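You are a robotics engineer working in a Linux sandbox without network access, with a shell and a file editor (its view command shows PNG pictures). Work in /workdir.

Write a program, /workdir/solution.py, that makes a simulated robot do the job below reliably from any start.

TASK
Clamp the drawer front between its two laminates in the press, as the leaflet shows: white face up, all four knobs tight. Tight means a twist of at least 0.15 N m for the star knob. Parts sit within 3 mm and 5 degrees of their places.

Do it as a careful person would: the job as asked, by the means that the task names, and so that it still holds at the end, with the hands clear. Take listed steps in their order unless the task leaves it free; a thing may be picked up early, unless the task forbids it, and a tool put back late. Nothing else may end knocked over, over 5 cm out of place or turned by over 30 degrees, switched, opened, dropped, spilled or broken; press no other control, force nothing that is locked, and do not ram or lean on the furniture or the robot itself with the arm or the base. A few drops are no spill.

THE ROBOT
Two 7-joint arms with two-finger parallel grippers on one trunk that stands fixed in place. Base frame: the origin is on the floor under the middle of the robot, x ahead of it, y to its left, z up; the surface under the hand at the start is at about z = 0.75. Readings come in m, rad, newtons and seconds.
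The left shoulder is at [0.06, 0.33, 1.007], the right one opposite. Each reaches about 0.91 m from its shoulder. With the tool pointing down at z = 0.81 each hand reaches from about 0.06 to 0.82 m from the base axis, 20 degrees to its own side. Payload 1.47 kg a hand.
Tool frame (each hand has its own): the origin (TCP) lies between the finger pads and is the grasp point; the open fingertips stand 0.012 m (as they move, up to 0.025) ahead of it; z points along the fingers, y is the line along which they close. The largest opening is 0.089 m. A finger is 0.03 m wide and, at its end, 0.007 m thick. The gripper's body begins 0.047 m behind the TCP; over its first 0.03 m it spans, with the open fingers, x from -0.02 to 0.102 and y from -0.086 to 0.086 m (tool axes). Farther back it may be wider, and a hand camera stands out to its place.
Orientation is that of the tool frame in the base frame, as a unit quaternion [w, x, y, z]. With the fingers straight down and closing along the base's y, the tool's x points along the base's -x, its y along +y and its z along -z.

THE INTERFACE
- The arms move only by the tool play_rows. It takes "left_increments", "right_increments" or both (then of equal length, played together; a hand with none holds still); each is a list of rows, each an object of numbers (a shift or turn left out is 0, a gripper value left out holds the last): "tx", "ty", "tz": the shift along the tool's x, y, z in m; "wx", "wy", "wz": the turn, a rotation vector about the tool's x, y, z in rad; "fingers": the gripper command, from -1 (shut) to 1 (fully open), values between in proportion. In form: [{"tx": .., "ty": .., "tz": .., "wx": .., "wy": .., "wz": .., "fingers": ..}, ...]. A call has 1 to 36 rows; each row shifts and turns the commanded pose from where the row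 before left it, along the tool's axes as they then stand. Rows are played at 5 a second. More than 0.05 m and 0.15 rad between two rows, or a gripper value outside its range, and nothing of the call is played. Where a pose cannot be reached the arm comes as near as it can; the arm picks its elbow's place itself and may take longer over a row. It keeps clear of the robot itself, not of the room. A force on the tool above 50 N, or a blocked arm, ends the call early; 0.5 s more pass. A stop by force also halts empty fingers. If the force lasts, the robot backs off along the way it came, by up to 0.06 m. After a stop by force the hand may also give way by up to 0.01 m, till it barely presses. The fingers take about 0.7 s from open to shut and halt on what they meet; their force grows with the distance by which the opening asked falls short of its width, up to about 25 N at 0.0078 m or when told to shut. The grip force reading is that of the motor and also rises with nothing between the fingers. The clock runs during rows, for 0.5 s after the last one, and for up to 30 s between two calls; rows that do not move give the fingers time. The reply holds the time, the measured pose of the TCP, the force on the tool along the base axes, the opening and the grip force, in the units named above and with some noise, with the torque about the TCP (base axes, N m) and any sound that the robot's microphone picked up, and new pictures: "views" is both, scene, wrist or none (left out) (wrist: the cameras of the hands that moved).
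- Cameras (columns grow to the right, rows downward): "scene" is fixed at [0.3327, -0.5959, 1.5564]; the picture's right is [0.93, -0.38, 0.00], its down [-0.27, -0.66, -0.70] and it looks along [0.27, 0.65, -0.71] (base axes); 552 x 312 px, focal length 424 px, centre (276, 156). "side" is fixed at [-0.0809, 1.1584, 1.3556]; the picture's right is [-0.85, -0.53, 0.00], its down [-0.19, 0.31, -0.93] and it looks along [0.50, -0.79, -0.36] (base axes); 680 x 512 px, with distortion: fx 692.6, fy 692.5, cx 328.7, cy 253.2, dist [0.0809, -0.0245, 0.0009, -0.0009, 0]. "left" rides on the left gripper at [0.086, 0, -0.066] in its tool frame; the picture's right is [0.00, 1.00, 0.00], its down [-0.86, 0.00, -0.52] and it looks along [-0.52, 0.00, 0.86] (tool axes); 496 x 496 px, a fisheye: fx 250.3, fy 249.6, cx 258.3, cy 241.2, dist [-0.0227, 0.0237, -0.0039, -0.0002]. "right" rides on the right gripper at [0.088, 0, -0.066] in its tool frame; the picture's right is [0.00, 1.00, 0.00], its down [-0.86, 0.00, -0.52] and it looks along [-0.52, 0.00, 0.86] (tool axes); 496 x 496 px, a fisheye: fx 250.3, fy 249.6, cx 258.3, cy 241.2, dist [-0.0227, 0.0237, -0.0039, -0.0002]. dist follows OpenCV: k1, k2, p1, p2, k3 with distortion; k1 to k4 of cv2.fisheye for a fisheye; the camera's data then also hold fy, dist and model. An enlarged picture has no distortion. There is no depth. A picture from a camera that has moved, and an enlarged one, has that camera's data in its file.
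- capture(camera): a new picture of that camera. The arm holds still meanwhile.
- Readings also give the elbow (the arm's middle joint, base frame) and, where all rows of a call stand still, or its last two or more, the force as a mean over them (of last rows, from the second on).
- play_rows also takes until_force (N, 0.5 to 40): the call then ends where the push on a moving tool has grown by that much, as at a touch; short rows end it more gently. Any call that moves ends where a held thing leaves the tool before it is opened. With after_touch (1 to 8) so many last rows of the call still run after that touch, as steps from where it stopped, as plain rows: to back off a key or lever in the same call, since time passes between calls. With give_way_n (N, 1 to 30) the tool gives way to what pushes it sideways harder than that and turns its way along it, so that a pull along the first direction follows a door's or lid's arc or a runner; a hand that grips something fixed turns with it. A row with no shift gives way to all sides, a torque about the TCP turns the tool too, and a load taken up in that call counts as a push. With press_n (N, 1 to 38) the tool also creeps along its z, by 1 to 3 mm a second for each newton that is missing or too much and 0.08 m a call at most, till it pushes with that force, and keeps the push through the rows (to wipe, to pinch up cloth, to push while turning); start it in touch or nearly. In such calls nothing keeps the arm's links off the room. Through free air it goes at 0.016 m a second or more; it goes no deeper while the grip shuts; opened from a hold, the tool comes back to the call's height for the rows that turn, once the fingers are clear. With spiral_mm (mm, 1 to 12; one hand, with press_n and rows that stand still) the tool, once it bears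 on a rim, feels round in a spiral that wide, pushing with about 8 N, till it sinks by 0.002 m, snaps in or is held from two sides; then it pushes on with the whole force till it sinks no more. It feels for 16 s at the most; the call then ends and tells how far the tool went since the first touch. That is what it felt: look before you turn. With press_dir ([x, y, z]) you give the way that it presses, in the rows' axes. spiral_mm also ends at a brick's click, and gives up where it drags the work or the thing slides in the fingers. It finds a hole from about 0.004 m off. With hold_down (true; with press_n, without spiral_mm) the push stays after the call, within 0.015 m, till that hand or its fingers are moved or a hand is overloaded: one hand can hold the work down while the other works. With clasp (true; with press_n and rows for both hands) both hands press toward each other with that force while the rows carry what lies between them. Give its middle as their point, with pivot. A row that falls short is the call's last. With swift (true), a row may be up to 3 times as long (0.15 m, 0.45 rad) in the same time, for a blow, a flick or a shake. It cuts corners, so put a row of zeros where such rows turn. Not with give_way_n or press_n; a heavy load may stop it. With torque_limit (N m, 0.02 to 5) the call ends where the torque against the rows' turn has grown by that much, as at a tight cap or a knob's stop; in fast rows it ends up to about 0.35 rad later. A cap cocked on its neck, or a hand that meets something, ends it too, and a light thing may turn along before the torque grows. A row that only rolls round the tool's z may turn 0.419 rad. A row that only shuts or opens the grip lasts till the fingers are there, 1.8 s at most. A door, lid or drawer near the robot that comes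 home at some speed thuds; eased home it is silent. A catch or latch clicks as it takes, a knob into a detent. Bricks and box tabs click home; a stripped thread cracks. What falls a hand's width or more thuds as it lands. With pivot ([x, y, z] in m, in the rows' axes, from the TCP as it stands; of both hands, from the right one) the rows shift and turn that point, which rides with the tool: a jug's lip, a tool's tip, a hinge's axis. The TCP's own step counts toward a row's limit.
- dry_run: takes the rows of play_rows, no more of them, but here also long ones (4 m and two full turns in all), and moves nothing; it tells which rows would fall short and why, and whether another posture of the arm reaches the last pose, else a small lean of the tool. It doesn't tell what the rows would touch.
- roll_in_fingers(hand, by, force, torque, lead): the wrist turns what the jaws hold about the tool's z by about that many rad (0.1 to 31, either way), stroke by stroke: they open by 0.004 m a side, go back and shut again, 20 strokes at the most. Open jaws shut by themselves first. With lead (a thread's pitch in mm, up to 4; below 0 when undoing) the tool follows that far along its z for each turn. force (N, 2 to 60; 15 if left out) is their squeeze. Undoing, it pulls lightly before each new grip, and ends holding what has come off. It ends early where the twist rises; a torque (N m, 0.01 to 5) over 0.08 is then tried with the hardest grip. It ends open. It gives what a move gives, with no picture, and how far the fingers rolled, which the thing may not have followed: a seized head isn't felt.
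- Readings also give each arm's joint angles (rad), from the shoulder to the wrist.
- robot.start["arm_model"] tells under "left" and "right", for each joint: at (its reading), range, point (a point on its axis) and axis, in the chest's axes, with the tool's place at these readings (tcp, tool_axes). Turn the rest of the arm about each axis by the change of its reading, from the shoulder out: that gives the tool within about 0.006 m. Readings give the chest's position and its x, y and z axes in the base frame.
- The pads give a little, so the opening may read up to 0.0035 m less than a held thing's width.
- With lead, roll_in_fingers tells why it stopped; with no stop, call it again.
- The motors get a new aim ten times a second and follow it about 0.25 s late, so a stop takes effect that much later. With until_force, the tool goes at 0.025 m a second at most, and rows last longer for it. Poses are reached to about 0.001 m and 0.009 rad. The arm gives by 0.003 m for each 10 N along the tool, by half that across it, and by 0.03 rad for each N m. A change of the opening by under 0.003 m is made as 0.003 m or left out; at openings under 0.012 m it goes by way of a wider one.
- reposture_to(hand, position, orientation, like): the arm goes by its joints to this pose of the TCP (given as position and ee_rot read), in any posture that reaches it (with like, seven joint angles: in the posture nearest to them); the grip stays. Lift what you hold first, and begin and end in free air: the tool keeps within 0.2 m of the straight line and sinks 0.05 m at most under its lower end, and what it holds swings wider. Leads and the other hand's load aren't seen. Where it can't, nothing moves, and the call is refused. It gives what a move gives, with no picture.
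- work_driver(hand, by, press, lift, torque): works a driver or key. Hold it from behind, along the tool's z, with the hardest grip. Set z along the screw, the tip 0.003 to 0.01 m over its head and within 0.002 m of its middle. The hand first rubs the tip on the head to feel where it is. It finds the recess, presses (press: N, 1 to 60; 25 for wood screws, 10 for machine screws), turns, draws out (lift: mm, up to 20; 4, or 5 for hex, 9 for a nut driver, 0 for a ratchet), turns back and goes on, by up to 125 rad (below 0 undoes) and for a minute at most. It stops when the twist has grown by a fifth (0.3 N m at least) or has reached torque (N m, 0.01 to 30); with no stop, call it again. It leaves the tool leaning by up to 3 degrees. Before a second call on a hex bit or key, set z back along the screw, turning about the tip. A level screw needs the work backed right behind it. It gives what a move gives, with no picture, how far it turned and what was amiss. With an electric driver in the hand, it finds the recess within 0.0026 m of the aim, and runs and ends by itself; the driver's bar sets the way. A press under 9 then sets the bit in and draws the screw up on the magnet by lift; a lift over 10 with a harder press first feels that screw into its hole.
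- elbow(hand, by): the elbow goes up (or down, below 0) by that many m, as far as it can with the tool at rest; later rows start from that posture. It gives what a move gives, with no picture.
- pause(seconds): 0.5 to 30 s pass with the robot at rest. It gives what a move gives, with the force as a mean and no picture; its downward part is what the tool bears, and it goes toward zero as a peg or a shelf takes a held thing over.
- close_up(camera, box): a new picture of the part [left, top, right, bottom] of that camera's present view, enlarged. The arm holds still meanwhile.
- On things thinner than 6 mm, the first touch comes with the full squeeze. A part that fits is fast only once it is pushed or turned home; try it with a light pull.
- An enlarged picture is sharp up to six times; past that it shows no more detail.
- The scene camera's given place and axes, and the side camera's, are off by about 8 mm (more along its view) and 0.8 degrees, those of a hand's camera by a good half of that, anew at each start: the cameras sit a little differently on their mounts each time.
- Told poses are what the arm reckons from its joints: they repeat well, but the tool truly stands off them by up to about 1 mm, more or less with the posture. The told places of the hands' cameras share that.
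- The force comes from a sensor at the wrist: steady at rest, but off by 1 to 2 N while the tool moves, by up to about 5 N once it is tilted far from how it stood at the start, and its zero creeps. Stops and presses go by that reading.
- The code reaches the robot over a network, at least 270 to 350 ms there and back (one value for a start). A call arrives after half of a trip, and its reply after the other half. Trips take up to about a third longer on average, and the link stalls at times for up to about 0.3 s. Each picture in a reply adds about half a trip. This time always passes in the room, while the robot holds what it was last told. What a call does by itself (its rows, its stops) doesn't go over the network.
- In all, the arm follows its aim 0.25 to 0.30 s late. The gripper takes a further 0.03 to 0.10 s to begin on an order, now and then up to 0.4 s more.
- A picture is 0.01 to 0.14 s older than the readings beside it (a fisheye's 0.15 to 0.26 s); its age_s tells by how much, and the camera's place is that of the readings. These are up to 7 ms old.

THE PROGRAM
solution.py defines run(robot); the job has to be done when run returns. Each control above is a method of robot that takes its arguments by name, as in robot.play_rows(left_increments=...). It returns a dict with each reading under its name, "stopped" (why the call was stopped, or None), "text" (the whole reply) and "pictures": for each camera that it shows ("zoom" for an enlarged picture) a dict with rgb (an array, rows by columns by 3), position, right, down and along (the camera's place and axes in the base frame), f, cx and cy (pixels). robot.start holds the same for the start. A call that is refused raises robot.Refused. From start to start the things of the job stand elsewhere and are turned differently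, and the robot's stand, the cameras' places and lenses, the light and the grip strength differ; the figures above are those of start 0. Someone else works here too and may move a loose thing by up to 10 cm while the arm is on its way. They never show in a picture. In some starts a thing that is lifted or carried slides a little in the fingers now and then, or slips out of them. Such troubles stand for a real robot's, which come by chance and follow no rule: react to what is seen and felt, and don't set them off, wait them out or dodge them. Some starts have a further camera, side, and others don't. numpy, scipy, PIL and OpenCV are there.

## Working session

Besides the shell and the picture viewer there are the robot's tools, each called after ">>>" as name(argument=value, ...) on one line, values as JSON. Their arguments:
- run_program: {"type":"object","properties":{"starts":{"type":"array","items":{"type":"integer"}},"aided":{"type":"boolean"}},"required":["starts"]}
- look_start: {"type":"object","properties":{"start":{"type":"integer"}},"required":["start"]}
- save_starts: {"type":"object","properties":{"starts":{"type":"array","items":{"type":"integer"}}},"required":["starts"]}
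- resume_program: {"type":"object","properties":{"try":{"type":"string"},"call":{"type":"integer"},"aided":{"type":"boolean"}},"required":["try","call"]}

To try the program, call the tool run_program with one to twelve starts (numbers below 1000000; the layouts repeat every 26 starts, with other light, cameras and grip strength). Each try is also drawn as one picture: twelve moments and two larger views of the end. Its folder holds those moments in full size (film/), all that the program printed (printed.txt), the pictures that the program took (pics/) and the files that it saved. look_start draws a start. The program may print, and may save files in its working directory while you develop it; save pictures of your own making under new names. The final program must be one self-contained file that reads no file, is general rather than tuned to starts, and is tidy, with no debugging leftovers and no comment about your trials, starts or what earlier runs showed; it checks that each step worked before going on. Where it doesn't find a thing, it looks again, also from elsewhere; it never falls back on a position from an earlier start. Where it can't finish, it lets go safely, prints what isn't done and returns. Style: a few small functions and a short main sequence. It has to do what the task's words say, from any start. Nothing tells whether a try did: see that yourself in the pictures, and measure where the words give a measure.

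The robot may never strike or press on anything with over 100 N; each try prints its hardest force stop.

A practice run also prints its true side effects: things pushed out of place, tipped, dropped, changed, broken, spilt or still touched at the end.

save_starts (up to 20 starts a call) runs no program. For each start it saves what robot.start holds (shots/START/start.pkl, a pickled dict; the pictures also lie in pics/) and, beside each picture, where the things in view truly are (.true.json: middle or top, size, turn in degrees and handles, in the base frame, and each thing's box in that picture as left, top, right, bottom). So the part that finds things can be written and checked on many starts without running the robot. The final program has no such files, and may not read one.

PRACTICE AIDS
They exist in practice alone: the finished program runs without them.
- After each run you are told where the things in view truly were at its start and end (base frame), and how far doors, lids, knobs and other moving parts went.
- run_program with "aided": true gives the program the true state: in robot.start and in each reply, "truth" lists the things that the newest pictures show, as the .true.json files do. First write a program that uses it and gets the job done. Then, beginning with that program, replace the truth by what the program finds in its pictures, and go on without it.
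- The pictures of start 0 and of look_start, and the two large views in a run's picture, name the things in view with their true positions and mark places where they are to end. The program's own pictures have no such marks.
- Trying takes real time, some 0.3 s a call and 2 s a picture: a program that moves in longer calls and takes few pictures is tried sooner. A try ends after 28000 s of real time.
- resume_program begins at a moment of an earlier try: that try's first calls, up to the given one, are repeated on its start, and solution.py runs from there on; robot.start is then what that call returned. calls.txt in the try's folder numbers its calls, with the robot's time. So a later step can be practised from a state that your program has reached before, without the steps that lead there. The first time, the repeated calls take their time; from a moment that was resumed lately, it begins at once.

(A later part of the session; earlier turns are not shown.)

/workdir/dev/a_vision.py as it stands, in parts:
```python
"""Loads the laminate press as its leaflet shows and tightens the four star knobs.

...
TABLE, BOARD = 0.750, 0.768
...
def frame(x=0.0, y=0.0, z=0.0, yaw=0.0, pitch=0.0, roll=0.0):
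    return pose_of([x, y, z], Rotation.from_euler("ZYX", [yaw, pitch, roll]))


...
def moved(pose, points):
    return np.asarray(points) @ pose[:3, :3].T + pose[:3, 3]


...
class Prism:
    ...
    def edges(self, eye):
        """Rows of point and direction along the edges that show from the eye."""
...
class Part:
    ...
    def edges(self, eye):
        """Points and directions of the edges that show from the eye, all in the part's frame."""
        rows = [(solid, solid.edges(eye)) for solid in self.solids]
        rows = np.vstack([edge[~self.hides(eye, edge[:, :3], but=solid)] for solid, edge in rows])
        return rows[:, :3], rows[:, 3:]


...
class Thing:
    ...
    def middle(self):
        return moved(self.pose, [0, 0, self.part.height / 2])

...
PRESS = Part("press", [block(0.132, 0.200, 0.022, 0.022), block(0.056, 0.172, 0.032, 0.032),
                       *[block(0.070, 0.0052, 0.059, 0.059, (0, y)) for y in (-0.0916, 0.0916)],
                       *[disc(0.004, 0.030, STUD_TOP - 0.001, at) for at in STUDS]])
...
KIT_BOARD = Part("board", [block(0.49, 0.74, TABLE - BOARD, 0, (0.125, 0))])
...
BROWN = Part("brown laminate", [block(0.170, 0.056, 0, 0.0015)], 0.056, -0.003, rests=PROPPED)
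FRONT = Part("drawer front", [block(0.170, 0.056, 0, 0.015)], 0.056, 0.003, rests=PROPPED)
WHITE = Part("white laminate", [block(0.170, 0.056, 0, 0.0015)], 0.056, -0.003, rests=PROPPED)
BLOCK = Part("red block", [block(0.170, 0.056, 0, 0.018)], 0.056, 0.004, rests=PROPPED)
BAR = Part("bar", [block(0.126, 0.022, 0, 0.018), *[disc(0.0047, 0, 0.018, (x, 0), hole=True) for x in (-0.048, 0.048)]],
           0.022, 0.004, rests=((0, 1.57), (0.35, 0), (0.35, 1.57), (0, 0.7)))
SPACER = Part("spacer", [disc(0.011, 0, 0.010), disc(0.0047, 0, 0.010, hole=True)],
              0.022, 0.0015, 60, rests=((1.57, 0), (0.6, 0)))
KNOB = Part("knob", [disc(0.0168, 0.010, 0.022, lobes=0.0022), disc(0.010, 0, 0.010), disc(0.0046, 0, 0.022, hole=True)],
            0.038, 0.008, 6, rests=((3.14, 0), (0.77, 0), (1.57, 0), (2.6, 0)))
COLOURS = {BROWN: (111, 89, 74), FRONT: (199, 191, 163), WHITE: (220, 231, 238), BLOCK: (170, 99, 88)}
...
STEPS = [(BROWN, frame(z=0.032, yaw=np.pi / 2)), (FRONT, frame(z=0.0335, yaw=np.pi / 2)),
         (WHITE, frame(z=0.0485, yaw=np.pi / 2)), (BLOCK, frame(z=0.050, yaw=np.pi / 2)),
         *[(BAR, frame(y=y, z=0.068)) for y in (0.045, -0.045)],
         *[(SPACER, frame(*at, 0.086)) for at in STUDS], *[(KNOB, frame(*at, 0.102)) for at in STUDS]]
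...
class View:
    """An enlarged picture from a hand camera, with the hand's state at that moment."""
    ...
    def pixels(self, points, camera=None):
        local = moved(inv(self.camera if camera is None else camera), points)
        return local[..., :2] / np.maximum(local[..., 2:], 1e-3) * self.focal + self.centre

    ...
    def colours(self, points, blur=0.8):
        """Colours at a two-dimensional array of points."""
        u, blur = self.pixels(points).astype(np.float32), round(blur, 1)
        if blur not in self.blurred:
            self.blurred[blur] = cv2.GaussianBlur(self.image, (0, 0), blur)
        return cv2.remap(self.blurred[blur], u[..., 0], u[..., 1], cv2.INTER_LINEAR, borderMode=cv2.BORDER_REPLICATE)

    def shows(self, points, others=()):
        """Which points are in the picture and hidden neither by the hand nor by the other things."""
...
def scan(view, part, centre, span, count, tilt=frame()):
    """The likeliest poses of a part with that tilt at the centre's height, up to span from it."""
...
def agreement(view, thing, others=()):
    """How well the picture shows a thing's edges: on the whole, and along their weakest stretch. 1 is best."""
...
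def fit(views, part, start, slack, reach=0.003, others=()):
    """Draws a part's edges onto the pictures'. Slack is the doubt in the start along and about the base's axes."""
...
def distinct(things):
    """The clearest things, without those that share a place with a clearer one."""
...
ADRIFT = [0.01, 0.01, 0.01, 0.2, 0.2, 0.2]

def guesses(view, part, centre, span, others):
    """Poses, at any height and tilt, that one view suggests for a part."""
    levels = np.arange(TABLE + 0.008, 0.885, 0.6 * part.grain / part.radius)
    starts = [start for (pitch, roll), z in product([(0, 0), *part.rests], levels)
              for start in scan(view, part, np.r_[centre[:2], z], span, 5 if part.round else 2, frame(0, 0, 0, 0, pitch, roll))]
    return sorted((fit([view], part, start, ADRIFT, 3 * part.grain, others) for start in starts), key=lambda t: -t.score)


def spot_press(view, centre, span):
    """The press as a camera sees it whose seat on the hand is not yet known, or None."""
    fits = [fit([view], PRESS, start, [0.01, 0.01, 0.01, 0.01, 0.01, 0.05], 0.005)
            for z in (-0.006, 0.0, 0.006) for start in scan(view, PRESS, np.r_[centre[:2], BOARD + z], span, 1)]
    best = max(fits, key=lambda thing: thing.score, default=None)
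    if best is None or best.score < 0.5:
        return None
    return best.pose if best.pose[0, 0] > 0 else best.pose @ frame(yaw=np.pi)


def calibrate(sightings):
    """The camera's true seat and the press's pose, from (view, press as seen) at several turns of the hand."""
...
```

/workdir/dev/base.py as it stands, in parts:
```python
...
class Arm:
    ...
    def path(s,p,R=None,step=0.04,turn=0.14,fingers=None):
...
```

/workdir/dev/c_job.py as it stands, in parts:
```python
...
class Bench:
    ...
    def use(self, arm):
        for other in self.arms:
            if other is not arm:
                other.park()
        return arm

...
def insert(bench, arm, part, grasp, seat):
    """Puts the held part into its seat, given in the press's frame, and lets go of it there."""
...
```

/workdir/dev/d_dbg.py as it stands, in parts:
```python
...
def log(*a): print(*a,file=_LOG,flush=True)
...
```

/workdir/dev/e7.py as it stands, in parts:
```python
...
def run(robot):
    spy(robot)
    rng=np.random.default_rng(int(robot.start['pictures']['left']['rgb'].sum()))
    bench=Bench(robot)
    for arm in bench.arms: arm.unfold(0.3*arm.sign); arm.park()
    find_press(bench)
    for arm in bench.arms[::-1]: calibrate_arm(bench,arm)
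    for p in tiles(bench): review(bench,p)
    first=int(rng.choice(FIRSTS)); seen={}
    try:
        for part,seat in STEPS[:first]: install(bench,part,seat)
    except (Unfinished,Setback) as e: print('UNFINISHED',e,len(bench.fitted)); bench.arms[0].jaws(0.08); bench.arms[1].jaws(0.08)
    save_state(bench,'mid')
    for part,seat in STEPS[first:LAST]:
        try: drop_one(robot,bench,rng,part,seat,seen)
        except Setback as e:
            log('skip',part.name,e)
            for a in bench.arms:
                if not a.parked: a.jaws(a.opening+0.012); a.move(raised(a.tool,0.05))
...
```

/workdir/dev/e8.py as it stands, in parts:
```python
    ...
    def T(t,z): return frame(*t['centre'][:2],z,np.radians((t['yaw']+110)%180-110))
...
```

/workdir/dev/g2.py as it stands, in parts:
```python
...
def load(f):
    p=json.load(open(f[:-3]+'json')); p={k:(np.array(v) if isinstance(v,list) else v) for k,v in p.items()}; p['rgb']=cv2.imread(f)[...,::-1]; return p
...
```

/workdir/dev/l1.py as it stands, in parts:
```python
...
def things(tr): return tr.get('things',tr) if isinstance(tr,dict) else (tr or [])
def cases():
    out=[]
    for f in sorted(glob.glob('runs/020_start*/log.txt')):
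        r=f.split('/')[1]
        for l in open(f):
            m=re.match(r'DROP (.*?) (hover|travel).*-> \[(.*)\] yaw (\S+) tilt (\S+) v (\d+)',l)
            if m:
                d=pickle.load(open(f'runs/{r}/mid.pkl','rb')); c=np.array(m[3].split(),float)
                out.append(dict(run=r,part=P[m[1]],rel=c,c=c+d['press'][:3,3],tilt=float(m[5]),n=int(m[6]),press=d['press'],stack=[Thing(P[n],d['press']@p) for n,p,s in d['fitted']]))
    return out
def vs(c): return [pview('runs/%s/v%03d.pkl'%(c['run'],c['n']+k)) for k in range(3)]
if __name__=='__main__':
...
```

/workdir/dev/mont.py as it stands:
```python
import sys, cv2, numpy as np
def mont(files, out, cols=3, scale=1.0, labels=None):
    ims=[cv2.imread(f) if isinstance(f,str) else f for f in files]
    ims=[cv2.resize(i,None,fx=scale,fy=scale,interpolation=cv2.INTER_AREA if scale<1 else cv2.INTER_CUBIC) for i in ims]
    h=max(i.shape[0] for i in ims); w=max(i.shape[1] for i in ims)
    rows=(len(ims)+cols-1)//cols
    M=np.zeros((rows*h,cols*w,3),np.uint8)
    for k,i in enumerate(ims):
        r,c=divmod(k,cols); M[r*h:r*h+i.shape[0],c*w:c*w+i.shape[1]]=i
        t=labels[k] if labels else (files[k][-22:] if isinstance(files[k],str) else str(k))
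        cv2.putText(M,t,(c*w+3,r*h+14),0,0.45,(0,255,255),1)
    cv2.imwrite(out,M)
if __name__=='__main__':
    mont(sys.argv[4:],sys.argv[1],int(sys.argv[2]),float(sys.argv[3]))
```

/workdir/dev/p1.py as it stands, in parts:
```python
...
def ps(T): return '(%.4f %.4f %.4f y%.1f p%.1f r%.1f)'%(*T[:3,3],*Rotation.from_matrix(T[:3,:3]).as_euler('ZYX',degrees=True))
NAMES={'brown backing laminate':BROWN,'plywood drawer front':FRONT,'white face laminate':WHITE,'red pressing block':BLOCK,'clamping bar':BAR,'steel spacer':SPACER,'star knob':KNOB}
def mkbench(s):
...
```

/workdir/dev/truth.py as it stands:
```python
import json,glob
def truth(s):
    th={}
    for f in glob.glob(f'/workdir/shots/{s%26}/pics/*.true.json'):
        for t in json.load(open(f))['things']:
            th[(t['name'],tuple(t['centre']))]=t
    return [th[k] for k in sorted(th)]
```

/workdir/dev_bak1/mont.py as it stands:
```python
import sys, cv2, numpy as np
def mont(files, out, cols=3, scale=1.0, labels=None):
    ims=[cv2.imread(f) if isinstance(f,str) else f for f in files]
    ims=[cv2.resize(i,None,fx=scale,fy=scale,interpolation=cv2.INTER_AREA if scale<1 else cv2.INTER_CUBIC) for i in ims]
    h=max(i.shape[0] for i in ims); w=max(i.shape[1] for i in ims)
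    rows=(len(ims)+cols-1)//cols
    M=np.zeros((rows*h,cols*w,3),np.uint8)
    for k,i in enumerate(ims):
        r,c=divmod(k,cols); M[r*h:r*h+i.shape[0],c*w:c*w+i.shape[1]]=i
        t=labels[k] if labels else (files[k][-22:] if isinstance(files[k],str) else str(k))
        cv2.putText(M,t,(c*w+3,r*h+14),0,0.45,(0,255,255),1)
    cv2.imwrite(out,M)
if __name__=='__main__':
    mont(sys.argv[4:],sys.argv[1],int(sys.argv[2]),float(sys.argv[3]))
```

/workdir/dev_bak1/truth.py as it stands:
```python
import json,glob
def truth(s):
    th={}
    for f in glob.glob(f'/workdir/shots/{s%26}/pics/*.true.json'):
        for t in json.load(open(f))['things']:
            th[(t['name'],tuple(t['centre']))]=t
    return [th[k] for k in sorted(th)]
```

```bash
cd /workdir && cat > dev/vt.py <<'E'
import sys,pickle,time; sys.path.insert(0,'dev')
from a_vision import *
from mont import mont
np.set_printoptions(precision=4,suppress=True,linewidth=200)
def draw(view,things,scale=1.3,label='',others=()):
    im=cv2.resize((view.image**2).clip(0,255).astype(np.uint8)[...,::-1],None,fx=scale,fy=scale,interpolation=cv2.INTER_CUBIC).copy()
    for t in things:
        P,_=t.part.edges(moved(inv(t.pose),view.eye)); P=moved(t.pose,P); s=view.shows(P,[o for o in others if o is not t])
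        for u,k in zip(view.pixels(P),s):
            cv2.circle(im,tuple(np.round(((u+.5)*scale-.5)*4).clip(-9999,9999).astype(int).tolist()),3,(0,0,255) if k else (255,128,0),-1,cv2.LINE_AA,2)
    if label: cv2.putText(im,label,(3,im.shape[0]-6),0,0.45,(0,255,255),1)
    return im
def ps(T): return '%.4f %.4f %.4f yaw %.1f p %.1f r %.1f'%(*T[:3,3],*Rotation.from_matrix(T[:3,:3]).as_euler('ZYX',degrees=True))
import glob
from truth import truth
def pview(f):
    d=pickle.load(open(f,'rb')); v=View.__new__(View)
    v.told,v.tool,v.opening,v.focal,v.centre=d['told'],d['tool'],d['opening'],d['focal'],d['centre']
    v.camera=v.told@d['mount']; v.eye=v.camera[:3,3]; v.image=np.sqrt(cv2.imdecode(d['rgb'],1).astype(np.float32)); v.blurred={}; v.d=d
    return v
def V(run,n): return pview('runs/%s/v%03d.pkl'%(run,n))
def views(run,by=None): return [v for v in map(pview,sorted(glob.glob(f'runs/{run}/v*.pkl'))) if by is None or v.d['by']==by]
NAMES={'brown backing laminate':BROWN,'plywood drawer front':FRONT,'white face laminate':WHITE,'red pressing block':BLOCK,'clamping bar':BAR,'steel spacer':SPACER,'star knob':KNOB}
E
python3 - <<'E'
import re
s=open('/workdir/dev/a_vision.py').read()
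a=s.index('def guesses('); b=s.index('def spot_press')
new='''def guesses(view, part, centre, span, others):
    """The poses, at any height and tilt, that one view suggests for a part."""
    levels, found = np.arange(TABLE + 0.008, 0.885, 0.6 * part.grain / part.radius), []
    for pitch, roll in [(0, 0), *part.rests]:
        tilt = frame(pitch=pitch, roll=roll)
        starts = [start for z in levels for start in scan(view, part, np.r_[centre[:2], z], span, 6 if part.round else 2, tilt)]
        found += sorted((fit([view], part, start, ADRIFT, 3 * part.grain, others) for start in starts), key=lambda t: -t.score)[:8]
    return found


def triangulate(views, guess, eye, others):
    """Slides a guess along its line of sight to where the views agree, and fits it to them all."""
    ray = (guess.middle() - eye) / norm(guess.middle() - eye)
    slid = [Thing(guess.part, frame(*step * ray) @ guess.pose) for step in np.arange(-0.036, 0.037, 0.002)]
    start = max(slid, key=lambda thing: sum(agreement(view, thing, others)[0] for view in views if view.eye is not eye))
    return fit(views, guess.part, start.pose, ADRIFT, 3 * guess.part.grain, others)


'''
open('/workdir/dev/a_vision.py','w').write(s[:a]+new+s[b:])
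E
cat > dev/l2.py <<'E'
from l1 import *
C=[c for c in cases() if 10<c['tilt']<170 or (c['tilt']>170 and c['part'] is KNOB) or (c['rel'][2]>0.02 and c['part'] is not KNOB and c['rel'][2]<0.085)]
if __name__=='__main__':
    k=int(sys.argv[1]); out=[]
    for c in C[k::2]:
        W=vs(c); others=[Thing(KIT_BOARD,c['press']),Thing(PRESS,c['press'])]+c['stack']; t0=time.time(); R=[]
        for i,v in enumerate(W):
            for g in guesses(v,c['part'],c['c']+[0.015,0.015,0],0.10,others):
                if g.score>0.45:
                    t=triangulate(W,g,v.eye,others); R.append((i,g.score,t.pose,[agreement(w,t,others) for w in W]))
        out.append((c['run'],c['n'],R)); pickle.dump(out,open(f'/tmp/h{k}.pkl','wb'))
        print(c['run'],c['n'],len(R),'%.0fs'%(time.time()-t0),flush=True)
E
export OMP_NUM_THREADS=1; (python3 dev/l2.py 0 > /tmp/o0 2>&1 &) ; timeout 570 python3 dev/l2.py 1; cat /tmp/o0
```

```text
020_start10 53 48 32s
020_start10 84 51 88s
020_start11 85 58 88s
020_start18 58 47 31s
020_start18 68 81 96s
020_start2 75 59 88s
020_start3 65 50 34s
020_start4 51 101 83s
020_start1 65 49 35s
020_start10 63 56 34s
020_start11 55 62 37s
020_start18 48 30 28s
020_start18 63 60 34s
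020_start18 83 89 98s
020_start2 86 77 96s
020_start3 70 63 36s
020_start4 66 64 36s
020_start4 82 72 94s
```

```bash
cd /workdir && cat > dev/l3.py <<'E'
from l2 import *
R={(r,n):x for k in (0,1) for r,n,x in pickle.load(open(f'/tmp/h{k}.pkl','rb'))}
for c in C:
    if (c['run'],c['n']) not in R: continue
    T=[]
    tr=[t for w in vs(c) for t in things(w.d['truth']) if KEY[c['part']] in t['name']]
    for i,g,pose,ag in R[c['run'],c['n']]:
        t=Thing(c['part'],pose,np.mean(ag)); t.i=i; t.ag=np.array(ag); T.append(t)
    def lab(t):
        tilt=np.degrees(np.arccos(t.pose[2,2].clip(-1,1)))
        for x in tr:
            if norm(t.middle()-x['centre'])<0.004:
                ok=min(abs(a-x['tilt']) for a in ((tilt,) if c['part'] is KNOB else (tilt,180-tilt)))<12
                return ('TGT' if norm(np.array(x['centre'])-c['c'])<0.003 else 'oth')+('' if ok else '?')
        return 'FP'
    print(c['run'][9:],c['n'],c['part'].name,c['rel'],c['tilt'],'from views',sorted({t.i for t in T if lab(t)=='TGT'}))
    for t in distinct(T)[:6]:
        if lab(t)!='oth' and t.score>0.3: print('     ',lab(t),'%.2f'%t.score,t.ag.round(2).tolist(),(t.middle()-c['press'][:3,3]).round(3),'%.0f'%np.degrees(np.arccos(t.pose[2,2].clip(-1,1))))
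E
python3 dev/l3.py; cat /tmp/o0 | tail -3
```

```text
1 65 spacer [ 0.103 -0.033  0.01 ] 90.0 from views []
      FP 0.45 [[0.54, 0.22], [0.4, 0.05], [0.81, 0.66]] [ 0.056 -0.09   0.015] 4
      FP 0.42 [[0.64, 0.4], [0.73, 0.48], [0.38, -0.08]] [ 0.071 -0.093  0.001] 89
      FP 0.34 [[0.58, 0.02], [0.72, 0.54], [0.31, -0.1]] [ 0.076 -0.046  0.06 ] 100
      FP 0.34 [[0.75, 0.64], [0.42, 0.07], [0.29, -0.11]] [ 0.101 -0.037  0.012] 88
      FP 0.34 [[0.84, 0.73], [0.12, 0.01], [0.32, 0.02]] [ 0.212  0.018 -0.01 ] 90
      FP 0.32 [[0.75, 0.24], [0.71, 0.22], [0.0, 0.0]] [0.072 0.085 0.016] 85
10 53 spacer [0.012 0.017 0.073] 0.0 from views [0, 1, 2]
      TGT 0.81 [[0.97, 0.96], [0.93, 0.79], [0.82, 0.4]] [0.011 0.016 0.073] 3
      FP 0.49 [[0.62, 0.07], [0.96, 0.93], [0.45, -0.05]] [0.011 0.005 0.06 ] 45
      FP 0.49 [[0.72, 0.45], [0.68, 0.4], [0.67, 0.04]] [-0.019  0.077  0.059] 20
      FP 0.34 [[0.65, -0.07], [0.53, 0.2], [0.59, 0.13]] [0.034 0.053 0.056] 86
10 63 spacer [0.049 0.046 0.033] 0.0 from views [0, 1, 2]
      TGT 0.68 [[0.98, 0.97], [0.74, 0.35], [0.81, 0.26]] [0.048 0.045 0.034] 3
      FP 0.51 [[0.91, 0.86], [0.77, 0.52], [0.0, 0.0]] [ 0.073  0.093 -0.01 ] 90
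      FP 0.37 [[0.71, 0.23], [0.47, -0.01], [0.56, 0.27]] [0.065 0.168 0.003] 93
      FP 0.32 [[0.1, -0.05], [0.97, 0.89], [0.12, -0.1]] [0.048 0.013 0.042] 91
10 84 knob [0.118 0.003 0.014] 44.0 from views [1, 2]
      TGT 0.56 [[0.59, 0.32], [0.69, 0.44], [0.73, 0.6]] [0.116 0.002 0.015] 44
      FP 0.45 [[0.5, 0.09], [0.63, 0.21], [0.81, 0.47]] [ 0.064 -0.088  0.003] 87
      FP 0.36 [[0.65, 0.3], [0.42, -0.04], [0.62, 0.18]] [0.048 0.045 0.026] 177
      FP 0.32 [[0.53, 0.11], [0.54, -0.03], [0.61, 0.18]] [0.065 0.088 0.002] 85
11 55 spacer [ 0.139 -0.257  0.01 ] 90.0 from views []
      FP 0.58 [[0.84, 0.38], [0.45, -0.09], [0.98, 0.96]] [ 0.221 -0.203 -0.01 ] 89
      FP 0.33 [[0.67, 0.12], [0.65, 0.24], [0.31, -0.0]] [ 0.073 -0.153 -0.006] 103
      FP 0.33 [[0.47, 0.05], [0.11, -0.24], [0.92, 0.66]] [ 0.2   -0.204  0.029] 88
      FP 0.31 [[0.91, 0.86], [0.16, -0.19], [0.22, -0.12]] [ 0.204 -0.192 -0.009] 80
11 85 knob [0.108 0.026 0.014] 43.0 from views [0, 1, 2]
      TGT 0.50 [[0.68, 0.48], [0.6, 0.16], [0.73, 0.34]] [0.109 0.026 0.015] 44
18 48 spacer [-0.044  0.032  0.032] 90.0 from views [0]
      FP 0.57 [[0.75, 0.43], [0.87, 0.77], [0.55, 0.04]] [-0.043  0.07   0.014] 89
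      TGT 0.47 [[0.76, 0.54], [0.6, -0.02], [0.61, 0.35]] [-0.045  0.032  0.033] 90
      FP 0.41 [[0.86, 0.62], [0.68, -0.33], [0.61, 0.02]] [-0.076  0.093 -0.006] 74
      FP 0.36 [[0.65, 0.27], [0.61, 0.02], [0.57, 0.02]] [-0.019  0.076  0.061] 29
      FP 0.36 [[0.7, 0.39], [0.76, 0.28], [0.0, 0.0]] [0.02  0.077 0.058] 19
      FP 0.34 [[0.77, 0.44], [0.48, 0.27], [0.1, -0.04]] [-0.038 -0.004  0.106] 93
18 58 spacer [0.049 0.045 0.033] 0.0 from views [0, 1, 2]
      TGT 0.66 [[0.97, 0.87], [0.78, 0.24], [0.8, 0.31]] [0.048 0.045 0.034] 2
      FP 0.46 [[0.88, 0.55], [0.82, 0.47], [0.14, -0.11]] [0.065 0.158 0.016] 86
      FP 0.36 [[0.79, 0.59], [0.66, 0.05], [0.45, -0.35]] [ 0.072  0.09  -0.001] 95
      FP 0.36 [[0.09, -0.06], [1.0, 0.99], [0.2, -0.06]] [ 0.044 -0.001  0.029] 90
      FP 0.32 [[0.15, -0.08], [0.98, 0.91], [0.18, -0.22]] [0.045 0.016 0.046] 90
18 63 spacer [ 0.049 -0.046  0.033] 0.0 from views [0, 1, 2]
      TGT 0.70 [[0.96, 0.87], [0.82, 0.57], [0.78, 0.21]] [ 0.047 -0.046  0.034] 3
      FP 0.35 [[0.56, -0.07], [0.58, 0.21], [0.58, 0.25]] [ 0.02  -0.077  0.059] 26
      FP 0.33 [[0.25, -0.07], [0.96, 0.89], [0.27, -0.32]] [ 0.039 -0.079  0.03 ] 92
18 68 knob [ 0.156 -0.023  0.011] 180.0 from views [0, 1, 2]
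      TGT 0.61 [[0.74, 0.56], [0.71, 0.45], [0.76, 0.44]] [ 0.156 -0.022  0.012] 179
18 83 knob [ 0.12  -0.006  0.011] 180.0 from views [0, 1, 2]
      TGT 0.65 [[0.76, 0.55], [0.71, 0.33], [0.85, 0.7]] [ 0.119 -0.006  0.013] 178
      FP 0.41 [[0.94, 0.79], [0.22, 0.05], [0.52, -0.03]] [0.022 0.003 0.02 ] 69
      FP 0.33 [[0.63, 0.14], [0.35, -0.06], [0.61, 0.28]] [ 0.114 -0.014 -0.007] 47
2 75 knob [-0.028 -0.029  0.082] 46.0 from views [0, 2]
      TGT 0.51 [[0.79, 0.67], [0.46, -0.07], [0.76, 0.42]] [-0.028 -0.029  0.083] 47
      FP 0.31 [[0.52, 0.07], [0.5, 0.03], [0.6, 0.16]] [0.048 0.046 0.086] 177
2 86 knob [0.086 0.039 0.011] 180.0 from views [0, 1, 2]
      TGT 0.66 [[0.8, 0.64], [0.73, 0.42], [0.81, 0.57]] [0.086 0.039 0.013] 178
3 65 spacer [0.042 0.023 0.027] 0.0 from views [0]
      FP 0.53 [[0.72, 0.07], [0.79, 0.15], [0.85, 0.63]] [0.058 0.046 0.076] 91
      TGT 0.45 [[0.95, 0.88], [0.0, 0.0], [0.74, 0.15]] [0.042 0.024 0.027] 3
      FP 0.38 [[0.77, 0.4], [0.71, 0.41], [0.0, 0.0]] [0.072 0.09  0.006] 87
      FP 0.31 [[0.0, 0.0], [0.95, 0.93], [0.0, 0.0]] [ 0.061 -0.031  0.011] 91
3 70 spacer [ 0.069 -0.287  0.01 ] 90.0 from views [0, 1, 2]
      FP 0.64 [[0.83, 0.74], [0.97, 0.93], [0.39, -0.04]] [ 0.164 -0.336 -0.008] 41
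      FP 0.56 [[0.9, 0.77], [0.9, 0.82], [0.0, 0.0]] [ 0.178 -0.172 -0.01 ] 90
      FP 0.53 [[0.69, 0.44], [0.43, 0.01], [0.86, 0.73]] [ 0.062 -0.298 -0.008] 39
      TGT 0.50 [[0.57, 0.19], [0.75, 0.57], [0.65, 0.23]] [ 0.069 -0.288  0.008] 89
4 51 bar [0.014 0.01  0.077] 0.0 from views [0, 1, 2]
      TGT 0.80 [[0.89, 0.77], [0.87, 0.77], [0.87, 0.66]] [0.014 0.01  0.078] 0
4 66 spacer [-0.014 -0.167  0.01 ] 90.0 from views []
      FP 0.66 [[0.86, 0.61], [0.71, 0.08], [0.89, 0.78]] [ 0.059 -0.104 -0.009] 85
      FP 0.61 [[0.83, 0.51], [0.77, 0.23], [0.88, 0.44]] [-0.06  -0.105 -0.009] 85
      FP 0.38 [[0.78, 0.37], [0.69, 0.48], [0.2, -0.27]] [-0.048 -0.158  0.001] 98
      FP 0.31 [[0.43, -0.15], [0.88, 0.61], [0.15, -0.04]] [-0.043 -0.166  0.02 ] 79
4 82 knob [0.087 0.011 0.011] 180.0 from views [0, 1]
      TGT 0.41 [[0.72, 0.36], [0.78, 0.53], [0.13, -0.05]] [0.086 0.011 0.013] 177
      FP 0.31 [[0.69, 0.29], [0.46, 0.03], [0.41, -0.03]] [0.046 0.046 0.027] 165
5 44 bar [-0.013 -0.162  0.018] 89.0 from views [0, 1, 2]
      TGT 0.79 [[0.93, 0.82], [0.87, 0.75], [0.79, 0.57]] [-0.014 -0.161  0.02 ] 89
      FP 0.43 [[0.75, -0.22], [0.86, 0.18], [0.85, 0.14]] [ 0.025 -0.252 -0.013] 53
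9 46 bar [ 0.003 -0.174  0.037] 0.0 from views [0, 1, 2]
      TGT 0.82 [[0.91, 0.78], [0.88, 0.76], [0.86, 0.73]] [ 0.003 -0.175  0.037] 0
020_start4 82 72 94s
020_start5 44 114 84s
020_start9 46 117 83s
```

```bash
cd /workdir && cat > dev/l4.py <<'E'
from l2 import *
ims=[]
for c in C:
    if c['part'] is SPACER and c['tilt']>80:
        for v in vs(c):
            u=v.pixels(c['c']).round().astype(int); im=(v.image**2).clip(0,255).astype(np.uint8)[...,::-1]
            im=cv2.copyMakeBorder(im,60,60,60,60,0)[u[1]+20:u[1]+100,u[0]+20:u[0]+100]
            ims.append(cv2.resize(im,None,fx=3,fy=3,interpolation=cv2.INTER_CUBIC))
mont(ims,'v/m1.png',6,1)
E
python3 dev/l4.py; grep -n "ON_EDGE\|lying" dev_bak1/a_vision.py
```

```text
106:    lying: np.ndarray = field(default_factory=frame)    # frame of the solids
109:        self.points = moved(self.lying, np.vstack([s.rim(z) for s in self.solids
116:        eye, points = moved(inv(self.lying), eye), moved(inv(self.lying), points)
124:            rows = solid.edges(moved(inv(self.lying), eye))
125:            rows = rows[~self.hides(eye, moved(self.lying, rows[:, :3]), but=solid)]
126:            points.append(moved(self.lying, rows[:, :3]))
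127:            directions.append(rows[:, 3:] @ self.lying[:3, :3].T)
163:ON_EDGE = Part("spacer on edge", SPACER.solids, 0.022, spins=(0, 8, -8, 180, 188, 172),
164:               lying=frame(-0.005, 0, 0.011, pitch=np.pi / 2))
179:          SPACER: [BOARD, TABLE], ON_EDGE: [BOARD, TABLE], KNOB: [BOARD, TABLE]}
265:        if part is ON_EDGE and abs(ray @ turn[:3, 0]) < 0.25:
```

View /workdir/v/m1.png

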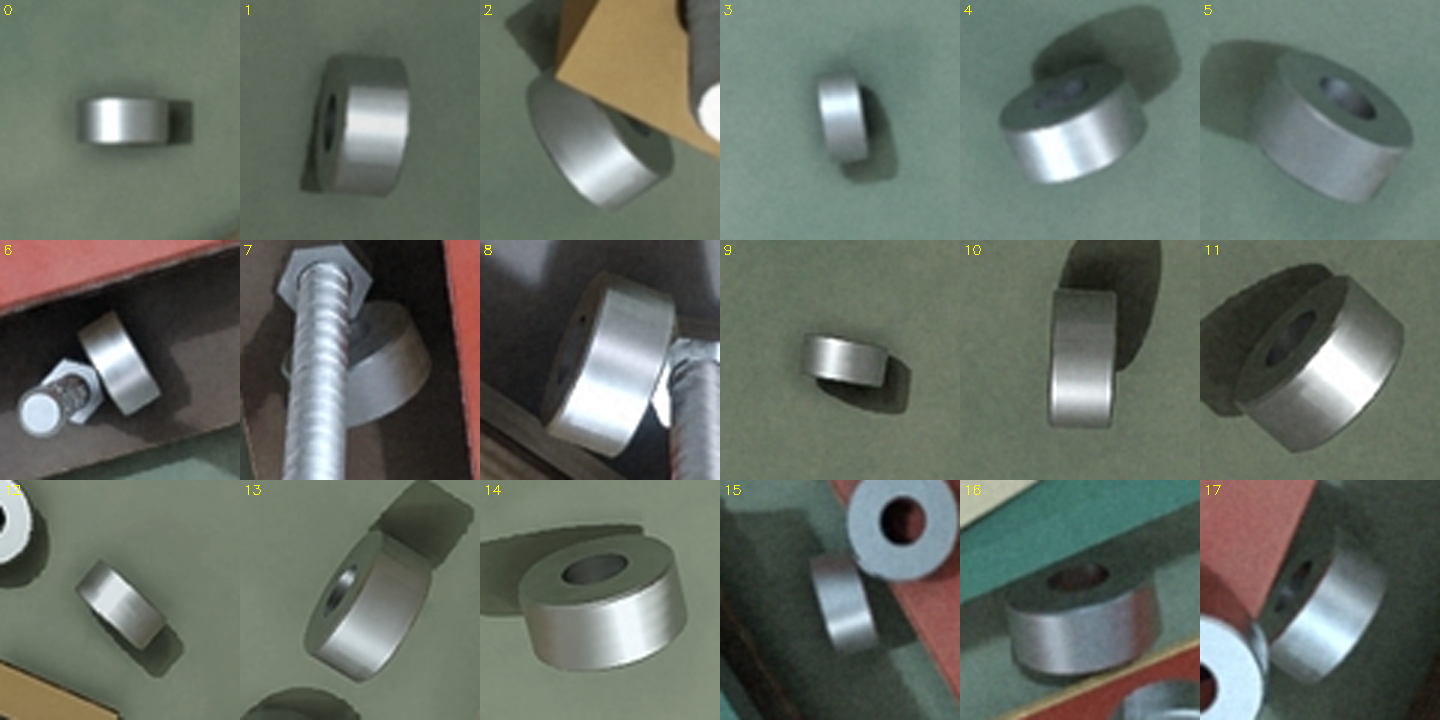

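```bash
cd /workdir && cat > dev/c1.py <<'E'
from vt import *
import re,os
rows=[]
for f in sorted(glob.glob('runs/017_start*/log.txt')+glob.glob('runs/020_start*/log.txt')+glob.glob('runs/014_start*/log.txt')):
    r=f.split('/')[1]; L=open(f).read()
    m=re.findall(r'^cal .*\((\S+) (\S+) (\S+) y(\S+) ',L,re.M)
    if not m: continue
    press=frame(*map(float,m[-1][:3]),np.radians(float(m[-1][3])))
    def col(v,t):
        top = moved(t.pose, t.part.points * [0.7, 0.7, 0] + [0, 0, t.part.height])
        return np.median(v.colours(top[None], 2.0)[0], axis=0) ** 2 + 1
    P={p.name:(p,s) for p,s in STEPS[:4]}
    for n in range(2,40):
        if not os.path.exists('runs/%s/v%03d.pkl'%(r,n)): break
        v=V(r,n)
        if v.d['by']=='calibrate_arm': rows.append((r,'bed',col(v,Thing(BROWN,press@STEPS[0][1]))))
    for n,name in re.findall(r'fit confirm v(\d+) (.*?) \d\.\d\d',L):
        if name in P: rows.append((r,name,col(V(r,int(n)),Thing(P[name][0],press@P[name][1]))))
pickle.dump(rows,open('/tmp/col.pkl','wb'))
import matplotlib; matplotlib.use('Agg'); import matplotlib.pyplot as plt
fig,ax=plt.subplots(1,2,figsize=(12,5))
for name in sorted({r[1] for r in rows}):
    c=np.log([r[2] for r in rows if r[1]==name]); ax[0].scatter(c[:,0]-c[:,1],c[:,2]-c[:,1],s=8,label=name); ax[1].scatter(c[:,0]-c[:,2],np.exp(c[:,1]),s=8)
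for p,c in COLOURS.items():
    c=np.log(c); ax[0].scatter(c[0]-c[1],c[2]-c[1],marker='x',c='k'); ax[1].scatter(c[0]-c[2],np.exp(c[1]),marker='x',c='k')
ax[0].legend(); plt.savefig('v/m1.png',dpi=80)
E
python3 dev/c1.py 2>&1 | tail -3; python3 - <<'E'
import pickle,numpy as np
rows=pickle.load(open('/tmp/col.pkl','rb'))
for name in sorted({r[1] for r in rows}):
    c=np.log([r[2] for r in rows if r[1]==name]); f=np.c_[c[:,0]-c[:,1],c[:,2]-c[:,1],c[:,0]-c[:,2],np.exp(c[:,1])]
    print(name,len(c),'min',f.min(0).round(2),'med',np.median(f,0).round(2),'max',f.max(0).round(2))
E
```

```text
    import matplotlib; matplotlib.use('Agg'); import matplotlib.pyplot as plt
    ^^^^^^^^^^^^^^^^^
ModuleNotFoundError: No module named 'matplotlib'
bed 292 min [-1.600e-01 -5.000e-02 -2.400e-01  9.817e+01] med [-6.0000e-02  3.0000e-02 -8.0000e-02  1.8991e+02] max [3.000e-02 9.000e-02 6.000e-02 2.557e+02]
brown laminate 24 min [ 0.12 -0.23  0.22 67.25] med [ 0.22 -0.14  0.35 78.57] max [ 3.1000e-01 -8.0000e-02  5.4000e-01  1.0017e+02]
drawer front 22 min [ 3.0000e-02 -2.4000e-01  1.4000e-01  1.4126e+02] med [ 7.0000e-02 -1.6000e-01  2.3000e-01  1.6657e+02] max [ 1.3000e-01 -1.1000e-01  3.7000e-01  2.0861e+02]
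red block 18 min [ 0.53 -0.21  0.61 71.26] med [ 0.62 -0.12  0.73 91.86] max [ 7.2000e-01 -5.0000e-02  9.2000e-01  1.2197e+02]
white laminate 19 min [-1.0000e-01 -2.0000e-02 -1.8000e-01  1.8351e+02] med [-6.0000e-02  4.0000e-02 -9.0000e-02  2.0098e+02] max [1.0000e-02 8.0000e-02 3.0000e-02 2.4401e+02]
```

```bash
cd /workdir && cat > dev/c2.py <<'E'
from vt import *
import re,os
rows=pickle.load(open('/tmp/col.pkl','rb'))
def col(v,t):
    top = moved(t.pose, t.part.points * [0.7, 0.7, 0] + [0, 0, t.part.height])
    return np.median(v.colours(top[None], 2.0)[0], axis=0) ** 2 + 1
P={p.name:p for p in COLOURS}
for f in sorted(glob.glob('runs/017_start*/log.txt')+glob.glob('runs/020_start*/log.txt')+glob.glob('runs/014_start*/log.txt')):
    r=f.split('/')[1]; L=open(f).read()
    for n,name,x,y,z,yaw in re.findall(r"det \S+ v(\d+) (.*?) \['\d\.\d\d\((\S+) (\S+) (\S+) y(-?[\d.]+)",L):
        if name in P: rows.append((r,name,col(V(r,int(n)),Thing(P[name],frame(float(x),float(y),float(z),np.radians(float(yaw)))))))
pickle.dump(rows,open('/tmp/col2.pkl','wb'))
N=sorted(P)
for name in N:
    c=np.log([r[2] for r in rows if r[1]==name]); f=np.c_[c[:,0]-c[:,1],c[:,2]-c[:,1],np.exp(c[:,1])/100]
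    print(name,len(c),'min',f.min(0).round(2),'med',np.median(f,0).round(2),'max',f.max(0).round(2),np.exp(np.median(c,0)).round())
for label,ref in (('old',{p.name:np.log(c) for p,c in COLOURS.items()}),('med',{n:np.median(np.log([r[2] for r in rows if r[1]==n]),0) for n in N})):
  for w in (0.1,0.15,0.2,0.25,0.3,0.4):
    F=lambda c:np.array([c[0]-c[1],c[2]-c[1],w*c[1]]); out={}
    for r,name,c in rows:
        d={n:norm(F(np.log(c))-F(ref[n])) for n in N}
        m=d['brown laminate']-min(v for k,v in d.items() if k!='brown laminate') if name=='bed' else min(v for k,v in d.items() if k!=name)-d[name]
        out[name[:5]]=min(out.get(name[:5],9),round(float(m),3))
    print(label,w,out)
E
python3 dev/c2.py
```

```text
brown laminate 114 min [ 0.12 -0.31  0.62] med [ 0.24 -0.18  0.82] max [ 0.37 -0.08  1.08] [105.  82.  68.]
drawer front 109 min [-0.03 -0.24  1.41] med [ 0.07 -0.15  1.83] max [ 0.13 -0.1   2.25] [194. 183. 156.]
red block 102 min [ 0.36 -0.23  0.56] med [ 0.56 -0.12  0.96] max [ 0.75 -0.02  1.37] [169.  96.  85.]
white laminate 76 min [-0.14 -0.02  1.84] med [-0.05  0.03  2.24] max [0.01 0.09 2.56] [211. 224. 232.]
old 0.1 {'bed': 0.151, 'brown': -0.006, 'drawe': -0.002, 'white': 0.058, 'red b': 0.004}
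old 0.15 {'bed': 0.149, 'brown': 0.02, 'drawe': 0.018, 'white': 0.06, 'red b': 0.006}
old 0.2 {'bed': 0.132, 'brown': 0.052, 'drawe': 0.042, 'white': 0.06, 'red b': 0.009}
old 0.25 {'bed': 0.12, 'brown': 0.07, 'drawe': 0.048, 'white': 0.059, 'red b': 0.013}
old 0.3 {'bed': 0.096, 'brown': 0.072, 'drawe': 0.049, 'white': 0.058, 'red b': 0.017}
old 0.4 {'bed': 0.014, 'brown': 0.077, 'drawe': 0.051, 'white': 0.055, 'red b': 0.027}
med 0.1 {'bed': 0.163, 'brown': -0.036, 'drawe': 0.03, 'white': 0.053, 'red b': -0.026}
med 0.15 {'bed': 0.165, 'brown': -0.011, 'drawe': 0.039, 'white': 0.056, 'red b': -0.021}
med 0.2 {'bed': 0.158, 'brown': 0.019, 'drawe': 0.039, 'white': 0.058, 'red b': -0.015}
med 0.25 {'bed': 0.145, 'brown': 0.051, 'drawe': 0.038, 'white': 0.058, 'red b': -0.008}
med 0.3 {'bed': 0.129, 'brown': 0.084, 'drawe': 0.037, 'white': 0.058, 'red b': 0.0}
med 0.4 {'bed': 0.049, 'brown': 0.108, 'drawe': 0.035, 'white': 0.06, 'red b': 0.018}
```

```bash
cd /workdir && python3 - <<'E'
import pickle,numpy as np
from scipy.optimize import minimize
rows=pickle.load(open('/tmp/col2.pkl','rb'))
N=['brown laminate','drawer front','white laminate','red block']
C=np.log([r[2] for r in rows]); y=np.array([N.index(r[1]) if r[1] in N else -1 for r in rows])
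def margins(ref,w):
    F=lambda c:np.c_[c[:,0]-c[:,1],c[:,2]-c[:,1],w*c[:,1]]
    A,B=F(C),F(np.log(ref)); d=((A[:,None]-B[None])**2).sum(2); out={}
    for i in range(-1,4):
        for j in range(4):
            if i>=0 and j!=i: out[N[i][:5],N[j][:5]]=((d[y==i,j]-d[y==i,i])/2/np.linalg.norm(B[i]-B[j])).min()
    out['bed']=((d[y==-1,0]-d[y==-1,2])/2/np.linalg.norm(B[0]-B[2])).min()
    return {k:round(float(v),3) for k,v in out.items() if v<0.1}
for w in (0.25,0.3):
  for ref in ([(111,89,74),(199,191,163),(220,231,238),(170,99,88)],[(100,80,66),(190,180,153),(205,217,226),(165,103,93)],[(98,79,65),(190,180,152),(205,217,226),(170,107,98)]):
    print(w,margins(np.array(ref,float),w))
E
```

```text
0.25 {('brown', 'drawe'): 0.059, ('brown', 'white'): 0.099, ('brown', 'red b'): 0.05, ('drawe', 'brown'): 0.041, ('drawe', 'white'): 0.026, ('white', 'drawe'): 0.031, ('red b', 'brown'): 0.009, ('red b', 'drawe'): 0.074, 'bed': 0.061}
0.25 {('brown', 'drawe'): 0.041, ('brown', 'white'): 0.089, ('brown', 'red b'): 0.045, ('drawe', 'brown'): 0.064, ('drawe', 'white'): 0.022, ('white', 'drawe'): 0.031, ('red b', 'brown'): 0.068, 'bed': 0.07}
0.25 {('brown', 'drawe'): 0.044, ('brown', 'white'): 0.091, ('brown', 'red b'): 0.05, ('drawe', 'brown'): 0.066, ('drawe', 'white'): 0.02, ('white', 'drawe'): 0.034, ('red b', 'brown'): 0.08, 'bed': 0.067}
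0.3 {('brown', 'drawe'): 0.073, ('brown', 'red b'): 0.052, ('drawe', 'brown'): 0.057, ('drawe', 'white'): 0.026, ('white', 'drawe'): 0.03, ('red b', 'brown'): 0.012, ('red b', 'drawe'): 0.073, 'bed': 0.047}
0.3 {('brown', 'drawe'): 0.046, ('brown', 'red b'): 0.047, ('drawe', 'brown'): 0.083, ('drawe', 'white'): 0.021, ('white', 'drawe'): 0.032, ('red b', 'brown'): 0.078, 'bed': 0.06}
0.3 {('brown', 'drawe'): 0.047, ('brown', 'red b'): 0.053, ('drawe', 'brown'): 0.083, ('drawe', 'white'): 0.019, ('white', 'drawe'): 0.035, ('red b', 'brown'): 0.091, 'bed': 0.058}
```

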